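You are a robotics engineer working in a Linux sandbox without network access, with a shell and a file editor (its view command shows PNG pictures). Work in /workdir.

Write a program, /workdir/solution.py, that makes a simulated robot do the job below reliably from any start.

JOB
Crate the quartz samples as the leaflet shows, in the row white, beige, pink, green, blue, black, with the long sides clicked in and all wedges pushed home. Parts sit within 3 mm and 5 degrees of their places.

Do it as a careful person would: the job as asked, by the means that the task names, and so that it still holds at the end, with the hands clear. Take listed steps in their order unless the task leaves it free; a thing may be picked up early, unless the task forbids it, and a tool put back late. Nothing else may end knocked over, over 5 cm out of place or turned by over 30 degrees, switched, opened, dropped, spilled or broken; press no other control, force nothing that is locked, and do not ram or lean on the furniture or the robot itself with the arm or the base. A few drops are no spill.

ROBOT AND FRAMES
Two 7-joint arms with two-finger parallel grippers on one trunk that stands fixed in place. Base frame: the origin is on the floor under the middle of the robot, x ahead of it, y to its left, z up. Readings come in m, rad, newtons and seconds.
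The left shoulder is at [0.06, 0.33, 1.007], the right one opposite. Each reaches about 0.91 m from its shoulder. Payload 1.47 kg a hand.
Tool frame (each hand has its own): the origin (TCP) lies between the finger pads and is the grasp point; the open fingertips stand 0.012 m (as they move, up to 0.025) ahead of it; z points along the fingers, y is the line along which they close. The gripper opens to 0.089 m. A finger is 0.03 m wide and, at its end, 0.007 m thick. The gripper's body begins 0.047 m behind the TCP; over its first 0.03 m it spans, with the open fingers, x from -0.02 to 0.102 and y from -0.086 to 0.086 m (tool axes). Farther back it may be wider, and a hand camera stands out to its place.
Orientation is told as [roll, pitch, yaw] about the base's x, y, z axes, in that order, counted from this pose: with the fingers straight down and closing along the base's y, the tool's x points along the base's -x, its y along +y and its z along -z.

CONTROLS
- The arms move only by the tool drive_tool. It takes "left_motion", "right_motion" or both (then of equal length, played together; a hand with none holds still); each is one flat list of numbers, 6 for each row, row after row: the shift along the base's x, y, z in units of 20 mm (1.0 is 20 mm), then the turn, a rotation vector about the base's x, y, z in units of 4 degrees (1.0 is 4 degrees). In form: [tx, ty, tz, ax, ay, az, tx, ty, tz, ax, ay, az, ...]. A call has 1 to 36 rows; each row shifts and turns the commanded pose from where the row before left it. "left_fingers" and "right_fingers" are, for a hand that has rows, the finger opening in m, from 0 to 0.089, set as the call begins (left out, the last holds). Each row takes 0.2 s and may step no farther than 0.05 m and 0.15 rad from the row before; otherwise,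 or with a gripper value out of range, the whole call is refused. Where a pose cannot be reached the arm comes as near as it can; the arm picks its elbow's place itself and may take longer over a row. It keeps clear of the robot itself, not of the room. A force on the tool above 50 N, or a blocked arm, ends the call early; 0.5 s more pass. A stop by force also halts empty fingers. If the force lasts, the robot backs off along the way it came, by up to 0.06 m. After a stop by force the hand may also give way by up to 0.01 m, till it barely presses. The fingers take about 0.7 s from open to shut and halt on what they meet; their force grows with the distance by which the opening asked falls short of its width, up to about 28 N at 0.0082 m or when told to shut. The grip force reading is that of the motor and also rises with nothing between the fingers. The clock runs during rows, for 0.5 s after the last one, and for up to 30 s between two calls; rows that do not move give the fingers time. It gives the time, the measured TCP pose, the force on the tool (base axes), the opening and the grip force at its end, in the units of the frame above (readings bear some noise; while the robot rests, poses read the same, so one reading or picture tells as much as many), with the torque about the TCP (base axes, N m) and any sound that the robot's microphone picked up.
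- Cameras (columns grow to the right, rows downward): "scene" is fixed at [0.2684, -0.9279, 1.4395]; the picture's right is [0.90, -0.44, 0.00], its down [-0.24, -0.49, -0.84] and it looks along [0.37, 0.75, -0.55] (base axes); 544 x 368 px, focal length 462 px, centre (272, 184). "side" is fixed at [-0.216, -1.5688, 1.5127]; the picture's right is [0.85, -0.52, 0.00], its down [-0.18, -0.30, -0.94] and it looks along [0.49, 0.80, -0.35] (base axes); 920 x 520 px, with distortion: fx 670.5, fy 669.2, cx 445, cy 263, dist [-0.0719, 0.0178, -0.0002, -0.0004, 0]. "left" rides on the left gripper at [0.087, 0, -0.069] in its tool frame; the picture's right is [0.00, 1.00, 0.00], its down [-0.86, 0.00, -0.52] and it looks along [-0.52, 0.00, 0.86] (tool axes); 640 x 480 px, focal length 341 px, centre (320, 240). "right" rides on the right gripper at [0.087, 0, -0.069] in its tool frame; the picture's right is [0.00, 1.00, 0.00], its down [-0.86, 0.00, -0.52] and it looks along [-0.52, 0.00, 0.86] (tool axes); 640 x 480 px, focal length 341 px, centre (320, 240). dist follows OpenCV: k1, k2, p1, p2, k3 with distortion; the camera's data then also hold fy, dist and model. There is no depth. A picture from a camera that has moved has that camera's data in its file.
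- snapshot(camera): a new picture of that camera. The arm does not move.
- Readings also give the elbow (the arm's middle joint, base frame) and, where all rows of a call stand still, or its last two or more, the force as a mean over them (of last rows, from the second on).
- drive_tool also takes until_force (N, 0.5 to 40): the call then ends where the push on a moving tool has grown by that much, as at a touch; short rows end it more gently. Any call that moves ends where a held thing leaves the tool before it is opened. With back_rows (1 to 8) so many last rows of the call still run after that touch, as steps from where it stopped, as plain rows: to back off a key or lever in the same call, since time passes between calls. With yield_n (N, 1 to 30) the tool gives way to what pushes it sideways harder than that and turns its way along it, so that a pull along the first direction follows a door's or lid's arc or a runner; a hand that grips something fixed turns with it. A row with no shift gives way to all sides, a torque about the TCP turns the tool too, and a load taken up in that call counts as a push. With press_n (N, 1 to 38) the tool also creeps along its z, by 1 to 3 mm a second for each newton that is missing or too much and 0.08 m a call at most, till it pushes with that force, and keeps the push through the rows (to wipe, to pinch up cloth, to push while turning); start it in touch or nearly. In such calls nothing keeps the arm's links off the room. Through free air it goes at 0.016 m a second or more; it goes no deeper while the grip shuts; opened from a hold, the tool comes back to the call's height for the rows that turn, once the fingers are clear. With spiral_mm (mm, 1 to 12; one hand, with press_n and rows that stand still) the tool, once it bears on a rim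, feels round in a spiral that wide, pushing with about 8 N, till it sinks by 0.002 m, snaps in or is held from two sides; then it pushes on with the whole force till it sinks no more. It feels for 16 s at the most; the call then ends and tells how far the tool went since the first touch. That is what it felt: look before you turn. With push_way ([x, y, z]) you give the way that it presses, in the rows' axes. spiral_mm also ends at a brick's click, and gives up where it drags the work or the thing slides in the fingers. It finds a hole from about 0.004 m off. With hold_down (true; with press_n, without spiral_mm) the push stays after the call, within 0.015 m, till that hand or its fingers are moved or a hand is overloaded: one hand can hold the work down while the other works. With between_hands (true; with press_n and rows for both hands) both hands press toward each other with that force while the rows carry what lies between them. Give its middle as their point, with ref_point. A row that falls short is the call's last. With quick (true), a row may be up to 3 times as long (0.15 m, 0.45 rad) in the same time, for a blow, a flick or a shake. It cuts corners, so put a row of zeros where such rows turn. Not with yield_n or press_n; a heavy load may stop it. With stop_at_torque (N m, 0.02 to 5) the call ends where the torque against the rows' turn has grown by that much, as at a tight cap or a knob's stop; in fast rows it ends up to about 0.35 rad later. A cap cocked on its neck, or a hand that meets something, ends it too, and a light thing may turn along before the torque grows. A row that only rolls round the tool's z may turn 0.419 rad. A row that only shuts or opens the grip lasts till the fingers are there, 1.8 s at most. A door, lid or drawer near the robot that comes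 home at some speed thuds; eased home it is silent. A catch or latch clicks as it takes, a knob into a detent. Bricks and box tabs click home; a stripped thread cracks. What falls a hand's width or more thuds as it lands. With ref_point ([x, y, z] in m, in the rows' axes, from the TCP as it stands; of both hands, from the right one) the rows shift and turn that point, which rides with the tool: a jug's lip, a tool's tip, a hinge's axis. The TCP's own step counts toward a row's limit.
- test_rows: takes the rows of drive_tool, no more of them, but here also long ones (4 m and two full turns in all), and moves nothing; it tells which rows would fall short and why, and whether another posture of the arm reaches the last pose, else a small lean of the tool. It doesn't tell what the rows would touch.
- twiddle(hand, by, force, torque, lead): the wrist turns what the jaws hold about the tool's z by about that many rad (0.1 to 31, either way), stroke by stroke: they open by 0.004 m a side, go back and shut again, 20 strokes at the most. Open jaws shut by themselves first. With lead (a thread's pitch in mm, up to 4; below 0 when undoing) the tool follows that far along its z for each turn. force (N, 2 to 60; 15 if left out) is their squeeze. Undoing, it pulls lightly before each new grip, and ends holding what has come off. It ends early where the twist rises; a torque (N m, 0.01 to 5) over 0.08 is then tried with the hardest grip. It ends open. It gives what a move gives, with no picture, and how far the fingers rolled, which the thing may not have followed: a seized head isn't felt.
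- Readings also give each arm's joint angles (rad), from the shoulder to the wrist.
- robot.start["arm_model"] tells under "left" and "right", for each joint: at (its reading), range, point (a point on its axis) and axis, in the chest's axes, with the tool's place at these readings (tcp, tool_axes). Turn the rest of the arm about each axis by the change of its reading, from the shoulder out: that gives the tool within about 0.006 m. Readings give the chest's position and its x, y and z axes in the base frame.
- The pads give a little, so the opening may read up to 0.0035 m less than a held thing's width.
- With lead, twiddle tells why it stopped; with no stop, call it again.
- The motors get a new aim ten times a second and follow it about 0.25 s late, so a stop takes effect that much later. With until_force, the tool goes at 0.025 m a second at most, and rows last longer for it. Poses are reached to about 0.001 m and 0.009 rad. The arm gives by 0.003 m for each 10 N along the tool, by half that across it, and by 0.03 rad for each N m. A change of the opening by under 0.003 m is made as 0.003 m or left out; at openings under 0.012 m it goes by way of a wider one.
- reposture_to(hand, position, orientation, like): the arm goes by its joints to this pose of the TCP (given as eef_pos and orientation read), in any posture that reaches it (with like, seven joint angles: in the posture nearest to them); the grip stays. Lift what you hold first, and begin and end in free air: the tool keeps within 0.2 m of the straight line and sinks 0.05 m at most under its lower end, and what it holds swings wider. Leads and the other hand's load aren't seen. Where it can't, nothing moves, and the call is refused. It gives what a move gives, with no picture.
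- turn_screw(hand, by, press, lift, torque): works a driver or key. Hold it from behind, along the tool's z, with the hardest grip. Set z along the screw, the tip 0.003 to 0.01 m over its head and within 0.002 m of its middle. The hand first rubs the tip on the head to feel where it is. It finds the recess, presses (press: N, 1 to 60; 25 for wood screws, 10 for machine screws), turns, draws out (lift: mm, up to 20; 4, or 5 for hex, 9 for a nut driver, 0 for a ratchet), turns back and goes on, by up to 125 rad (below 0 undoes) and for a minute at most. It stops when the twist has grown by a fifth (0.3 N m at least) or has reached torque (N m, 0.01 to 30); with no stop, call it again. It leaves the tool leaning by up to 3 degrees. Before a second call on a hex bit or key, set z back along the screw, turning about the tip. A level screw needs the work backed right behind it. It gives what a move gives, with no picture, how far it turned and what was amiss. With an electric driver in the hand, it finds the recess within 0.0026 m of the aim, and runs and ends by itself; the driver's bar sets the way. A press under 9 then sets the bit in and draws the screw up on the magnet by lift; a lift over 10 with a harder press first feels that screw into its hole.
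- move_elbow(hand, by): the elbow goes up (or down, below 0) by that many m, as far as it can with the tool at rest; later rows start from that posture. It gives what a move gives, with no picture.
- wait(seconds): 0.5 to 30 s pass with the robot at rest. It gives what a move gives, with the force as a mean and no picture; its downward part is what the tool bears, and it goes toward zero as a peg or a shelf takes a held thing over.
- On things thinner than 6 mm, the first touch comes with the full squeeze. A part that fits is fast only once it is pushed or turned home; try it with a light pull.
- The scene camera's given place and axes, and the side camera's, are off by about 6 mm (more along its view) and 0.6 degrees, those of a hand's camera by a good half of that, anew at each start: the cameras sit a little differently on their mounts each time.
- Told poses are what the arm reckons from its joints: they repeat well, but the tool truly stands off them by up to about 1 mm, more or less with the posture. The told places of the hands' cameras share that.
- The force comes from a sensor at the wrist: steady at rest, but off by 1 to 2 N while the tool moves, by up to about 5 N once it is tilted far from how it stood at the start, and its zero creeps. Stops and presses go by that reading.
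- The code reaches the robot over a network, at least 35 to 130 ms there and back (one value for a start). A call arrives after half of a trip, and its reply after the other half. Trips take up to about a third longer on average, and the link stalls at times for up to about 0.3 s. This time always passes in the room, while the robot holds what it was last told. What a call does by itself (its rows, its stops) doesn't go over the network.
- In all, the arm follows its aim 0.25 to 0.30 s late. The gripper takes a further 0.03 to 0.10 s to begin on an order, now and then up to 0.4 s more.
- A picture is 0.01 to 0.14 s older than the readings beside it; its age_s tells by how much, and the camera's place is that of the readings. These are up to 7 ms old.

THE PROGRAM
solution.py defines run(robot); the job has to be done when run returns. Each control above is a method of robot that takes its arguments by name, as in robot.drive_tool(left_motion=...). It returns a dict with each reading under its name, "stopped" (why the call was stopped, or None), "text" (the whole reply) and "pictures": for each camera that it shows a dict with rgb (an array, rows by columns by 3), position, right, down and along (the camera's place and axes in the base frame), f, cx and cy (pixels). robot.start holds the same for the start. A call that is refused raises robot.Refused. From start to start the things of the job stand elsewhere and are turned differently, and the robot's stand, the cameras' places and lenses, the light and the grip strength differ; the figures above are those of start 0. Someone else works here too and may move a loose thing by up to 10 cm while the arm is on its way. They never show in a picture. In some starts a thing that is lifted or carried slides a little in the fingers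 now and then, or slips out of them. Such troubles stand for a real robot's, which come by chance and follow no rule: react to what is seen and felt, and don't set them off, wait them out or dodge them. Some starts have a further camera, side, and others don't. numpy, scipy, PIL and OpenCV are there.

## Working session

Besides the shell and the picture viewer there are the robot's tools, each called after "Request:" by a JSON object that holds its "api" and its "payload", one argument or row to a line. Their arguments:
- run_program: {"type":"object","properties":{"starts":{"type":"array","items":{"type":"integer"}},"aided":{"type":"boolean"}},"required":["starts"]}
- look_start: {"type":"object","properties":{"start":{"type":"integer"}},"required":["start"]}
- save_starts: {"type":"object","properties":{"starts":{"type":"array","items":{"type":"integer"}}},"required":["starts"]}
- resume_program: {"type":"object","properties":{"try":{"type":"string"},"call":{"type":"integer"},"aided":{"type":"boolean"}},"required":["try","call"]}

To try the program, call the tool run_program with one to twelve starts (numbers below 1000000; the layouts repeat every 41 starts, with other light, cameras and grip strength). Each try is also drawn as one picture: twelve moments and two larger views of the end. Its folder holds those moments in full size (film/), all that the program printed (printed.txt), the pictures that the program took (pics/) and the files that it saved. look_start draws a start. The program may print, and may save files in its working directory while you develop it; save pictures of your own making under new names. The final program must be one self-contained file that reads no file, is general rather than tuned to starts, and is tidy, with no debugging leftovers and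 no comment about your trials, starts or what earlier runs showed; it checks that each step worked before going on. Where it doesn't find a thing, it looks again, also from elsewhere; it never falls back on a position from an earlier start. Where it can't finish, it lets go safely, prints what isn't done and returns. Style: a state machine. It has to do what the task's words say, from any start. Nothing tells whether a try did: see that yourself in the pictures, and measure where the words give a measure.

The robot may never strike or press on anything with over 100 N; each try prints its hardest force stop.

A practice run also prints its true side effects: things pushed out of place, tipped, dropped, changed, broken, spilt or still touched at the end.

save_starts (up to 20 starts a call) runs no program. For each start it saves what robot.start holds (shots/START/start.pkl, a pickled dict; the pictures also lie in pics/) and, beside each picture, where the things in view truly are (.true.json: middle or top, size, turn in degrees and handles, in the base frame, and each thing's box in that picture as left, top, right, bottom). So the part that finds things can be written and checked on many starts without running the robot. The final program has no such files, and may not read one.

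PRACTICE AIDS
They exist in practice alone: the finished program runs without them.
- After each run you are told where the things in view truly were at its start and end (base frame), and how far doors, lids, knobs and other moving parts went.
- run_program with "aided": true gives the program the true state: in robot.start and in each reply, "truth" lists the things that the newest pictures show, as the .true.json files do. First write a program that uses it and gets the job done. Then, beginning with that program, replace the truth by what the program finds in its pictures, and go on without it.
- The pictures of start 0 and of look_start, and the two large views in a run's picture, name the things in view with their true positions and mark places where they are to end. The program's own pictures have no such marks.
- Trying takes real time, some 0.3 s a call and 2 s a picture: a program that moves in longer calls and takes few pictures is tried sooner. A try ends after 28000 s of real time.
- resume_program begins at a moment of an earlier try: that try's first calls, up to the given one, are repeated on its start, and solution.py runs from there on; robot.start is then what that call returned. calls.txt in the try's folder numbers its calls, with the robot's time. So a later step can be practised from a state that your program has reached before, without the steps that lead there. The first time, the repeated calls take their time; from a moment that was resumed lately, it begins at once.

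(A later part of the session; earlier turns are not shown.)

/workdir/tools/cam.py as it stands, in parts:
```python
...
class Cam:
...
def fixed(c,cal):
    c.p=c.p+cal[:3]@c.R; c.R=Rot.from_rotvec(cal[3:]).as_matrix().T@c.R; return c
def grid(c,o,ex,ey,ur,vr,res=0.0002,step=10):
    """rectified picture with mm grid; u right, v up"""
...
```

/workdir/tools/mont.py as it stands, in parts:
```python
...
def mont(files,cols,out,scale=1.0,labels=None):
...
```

View /workdir/view/m.png

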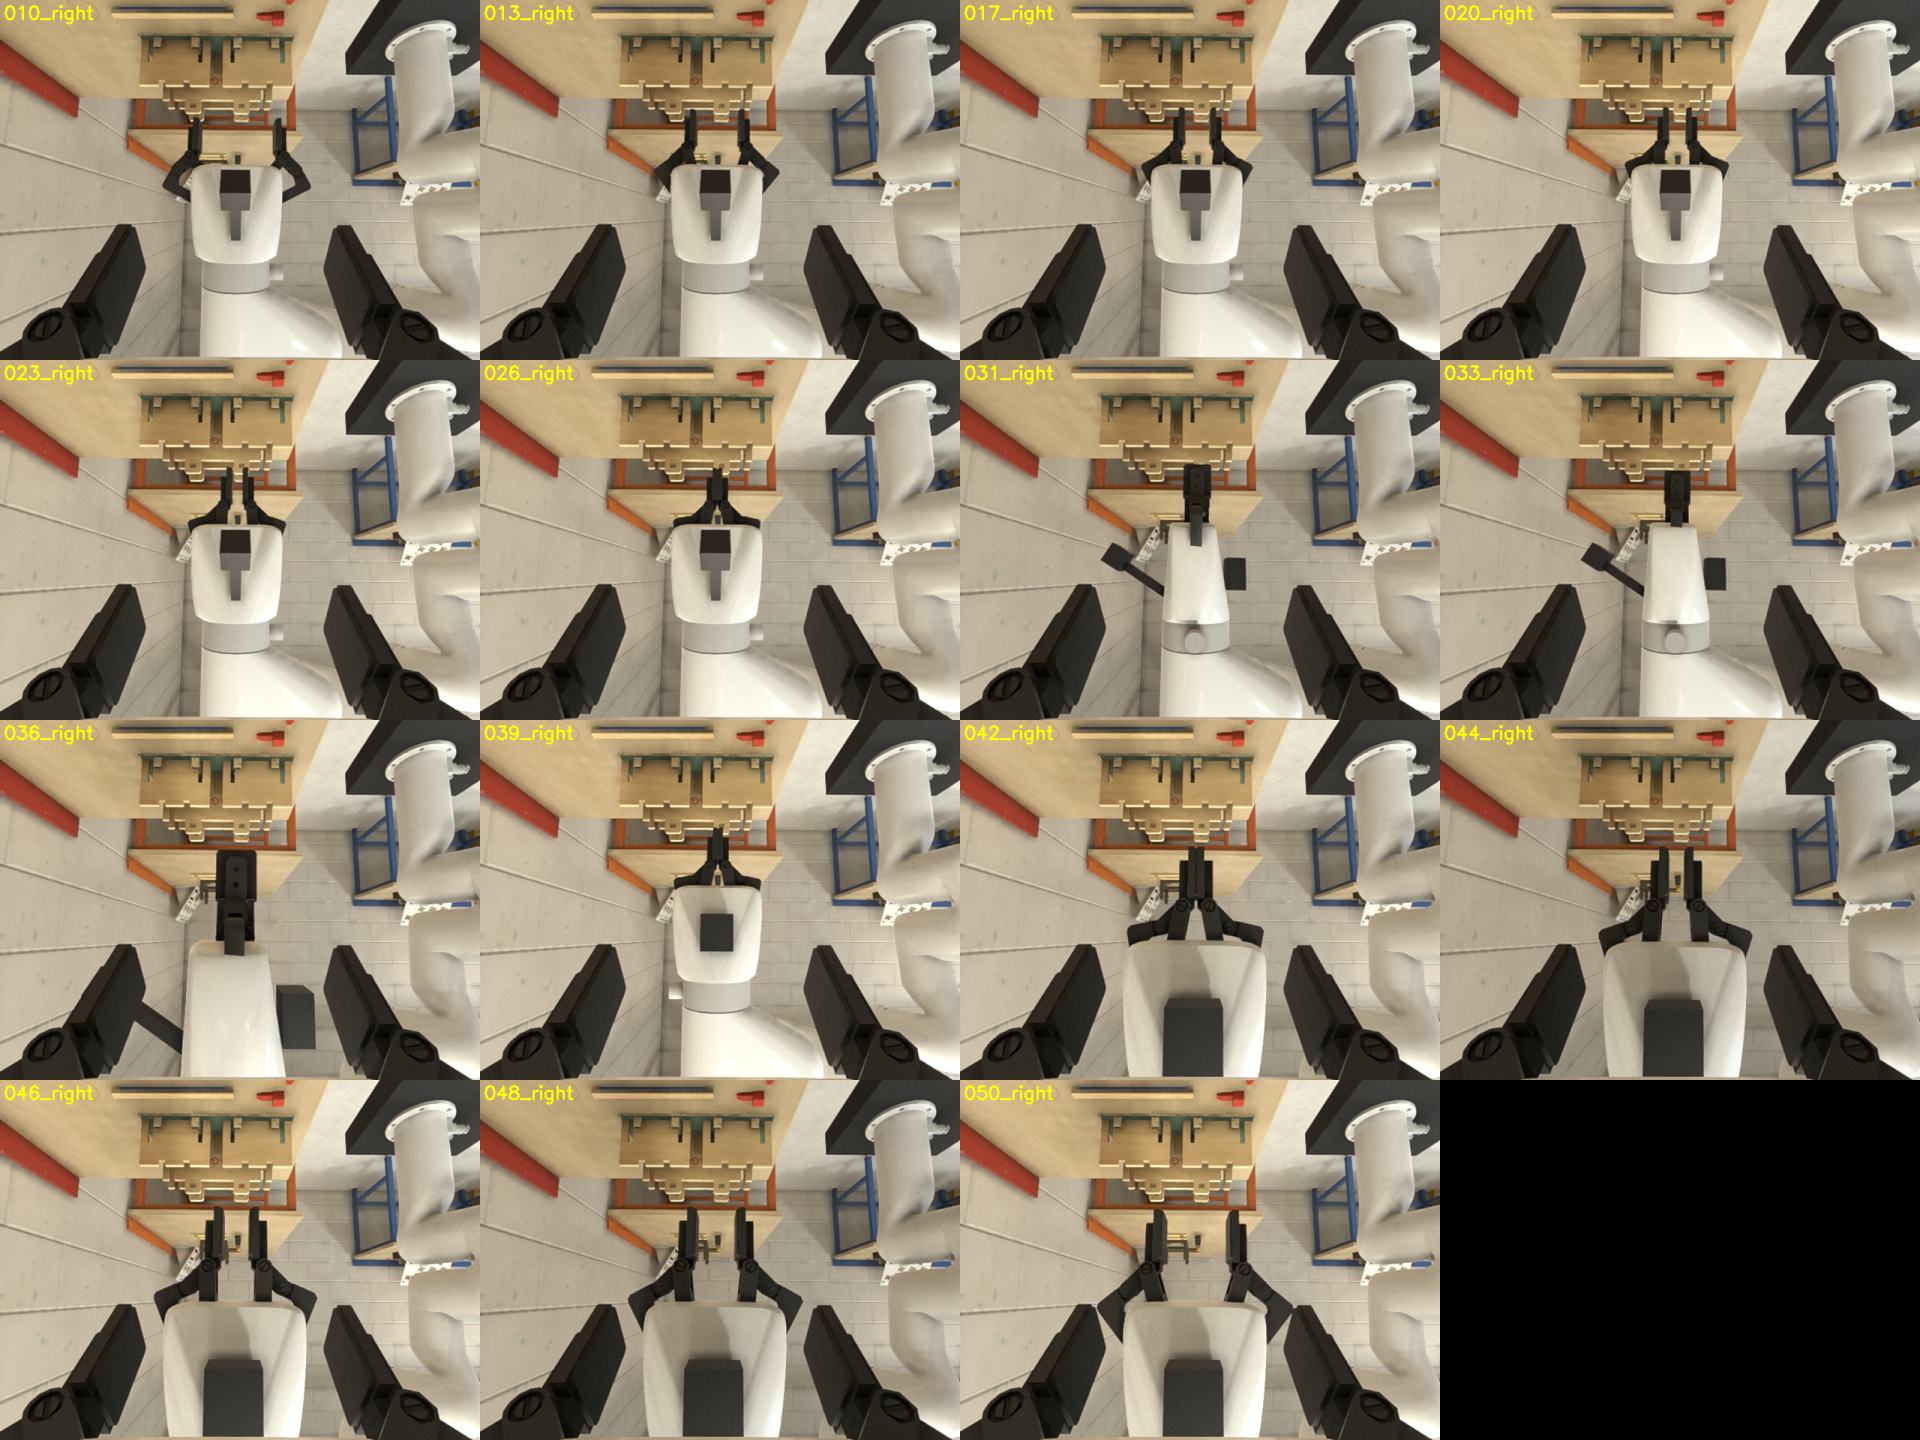

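View /workdir/view/m2.png

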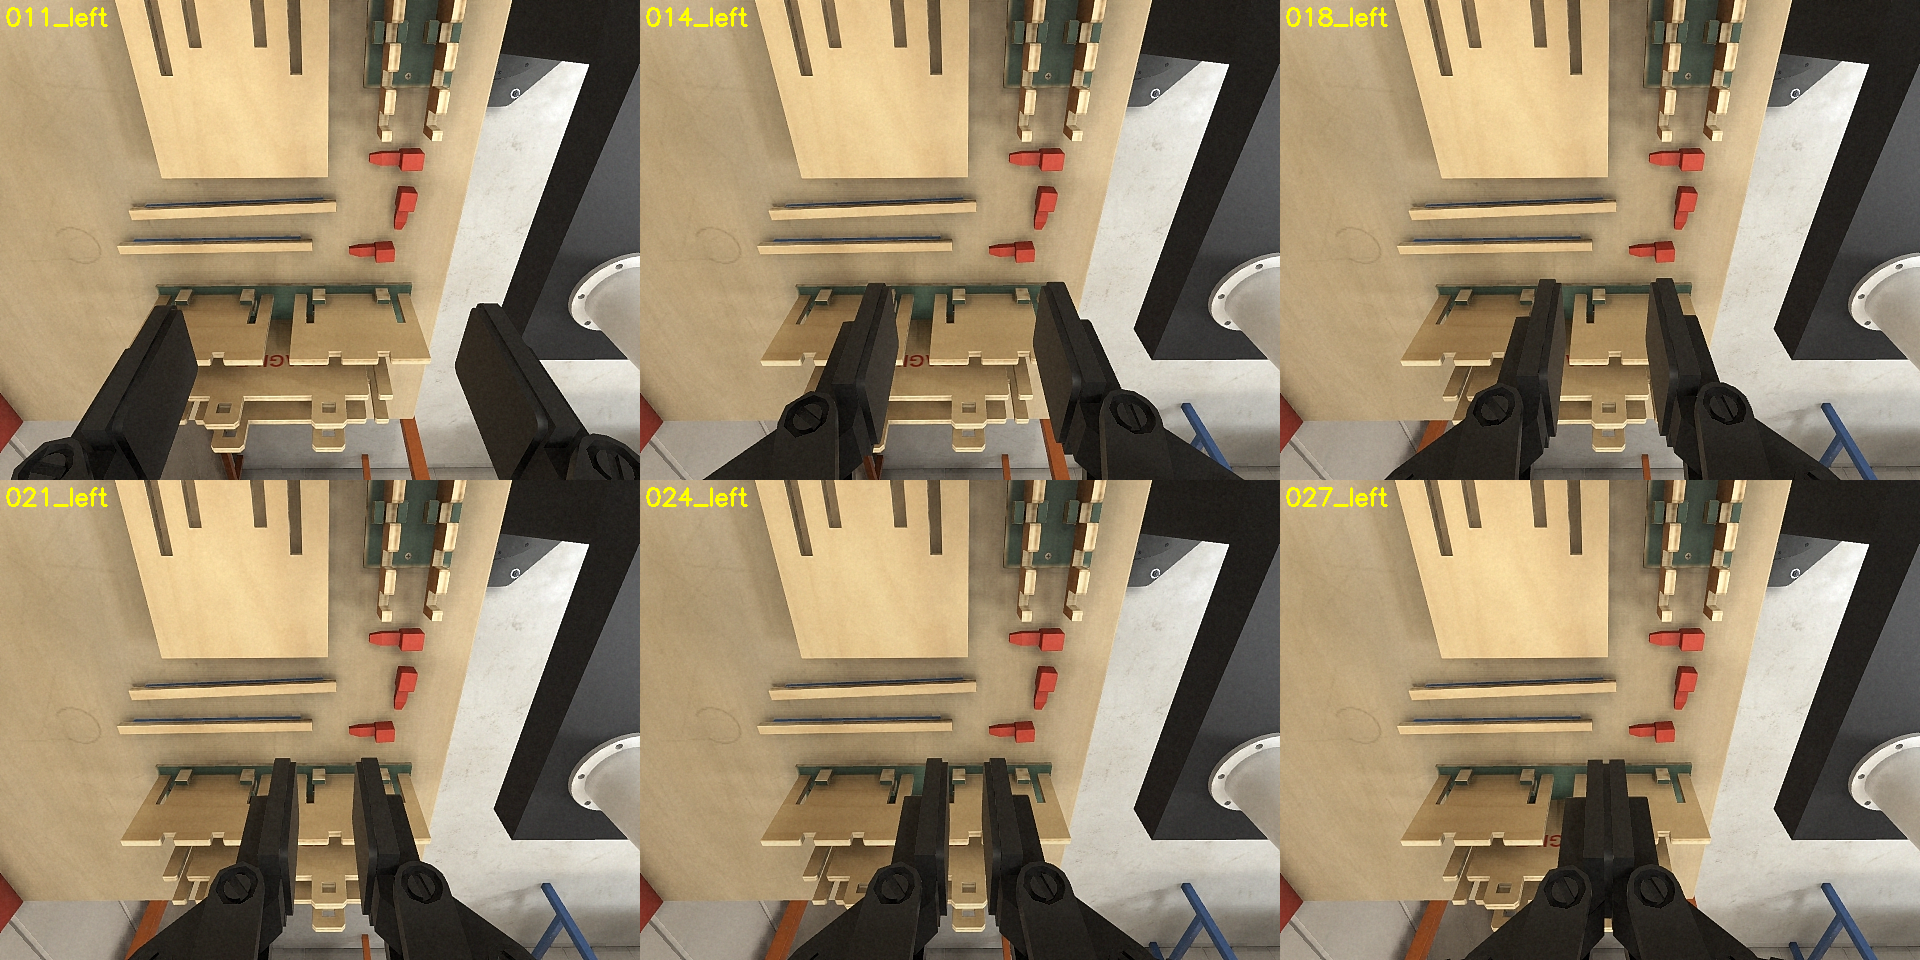

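```bash
cd /workdir; python3 - <<'E'
import sys; sys.path.insert(0,'tools')
from cam import *
C=lambda n: Cam(f'runs/006_start8/pics/{n:03d}_right')
a=grid(C(31),[0.4506,0.1204,1.0197],[1,0,0],[0,0,1],(-130,130),(-40,230),0.00033,10)
b=grid(C(20),[0.4507,0.1205,1.0198],[1,0,0],[0,0,1],(-130,130),(-40,230),0.00033,10)
c=grid(C(46),[0.4503,0.0203-0.012,1.0788],[1,0,0],[0,0,1],(-79,79),(-40,80),0.0002,10)
d=grid(C(36),[0.4502,0.0202-0.007,1.0795],[1,0,0],[0,0,1],(-79,79),(-40,80),0.0002,10)
w=a.shape[1]
cv2.imwrite('view/m.png',np.vstack([np.hstack([a,b]),np.hstack([c[:,:w],d[:,:w]])]))
E
```

```text
(no output)
```

View /workdir/view/m.png

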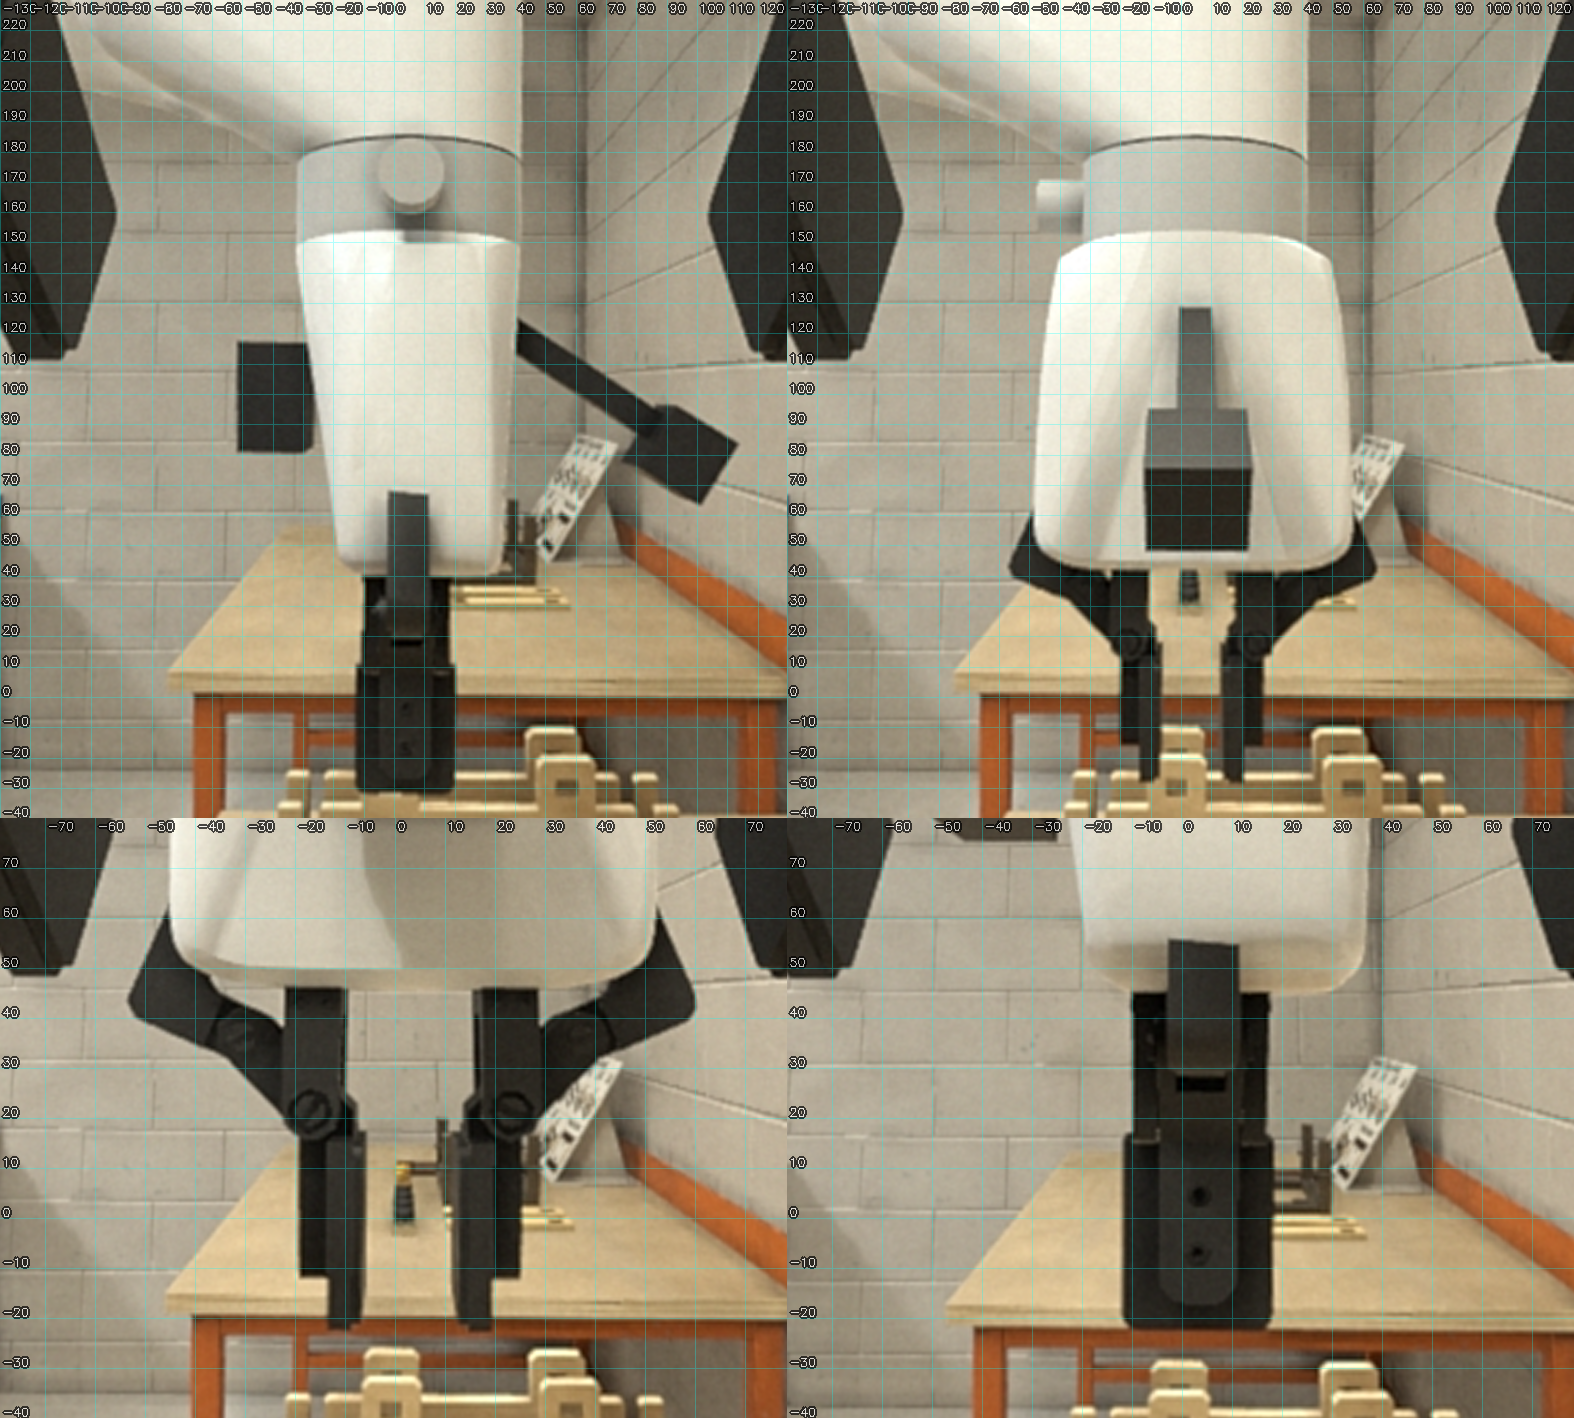

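```bash
cd /workdir; cat > tools/truth.py <<'E'
import json,glob,numpy as np
def truth(s):
    th={}
    for f in glob.glob(f'/workdir/shots/{s%41}/pics/*.true.json'):
        for t in json.load(open(f))['things']: th[(t['name'],tuple(t['centre']))]=t
    o=np.array(sorted(k[1] for k in th if 'comb' in k[0])[0])
    return np.array([o[0]+0.175,o[1],0.776]),list(th.values())
E
python3 - <<'E'
import sys; sys.path.insert(0,'tools')
from cam import *; from truth import *; from mont import mont
ims=[]
for s in range(40):
    P,_=truth(s)
    c=Cam(f'shots/{s}/pics/000_right')
    ims.append(grid(c,[P[0],P[1],0.745],[0,-1,0],[1,0,0],(-100,600),(0,400),0.002,50))
mont(ims,5,'view/m.png',1.0,list(range(40)))
cal=np.load('tools/cal8_left.npy')
C=lambda n: fixed(Cam(f'runs/005_start8/pics/{n:03d}_left'),cal)
P=np.array([0.5242,0.0188,0.7455])
a=grid(C(22),P,[0,-1,0],[1,0,0],(-110,110),(-220,-80),0.0003,10)
b=grid(C(40),P,[1,0,0],[0,1,0],(-220,180),(270,450),0.0003,10)
r=Cam('runs/005_start8/pics/060_right')
c=grid(r,[0.525,0.02,0.7455],[1,0,0],[0,1,0],(-220,180),(-290,-150),0.0003,10)
d=grid(C(31),[0.5242,0.0188,0.7545],[1,0,0],[0,1,0],(-220,180),(160,260),0.0003,10)
a=np.pad(a,((0,0),(0,b.shape[1]-a.shape[1]),(0,0)))
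cv2.imwrite('view/m2.png',np.vstack([a,b,c,d]))
E
```

```text
(no output)
```

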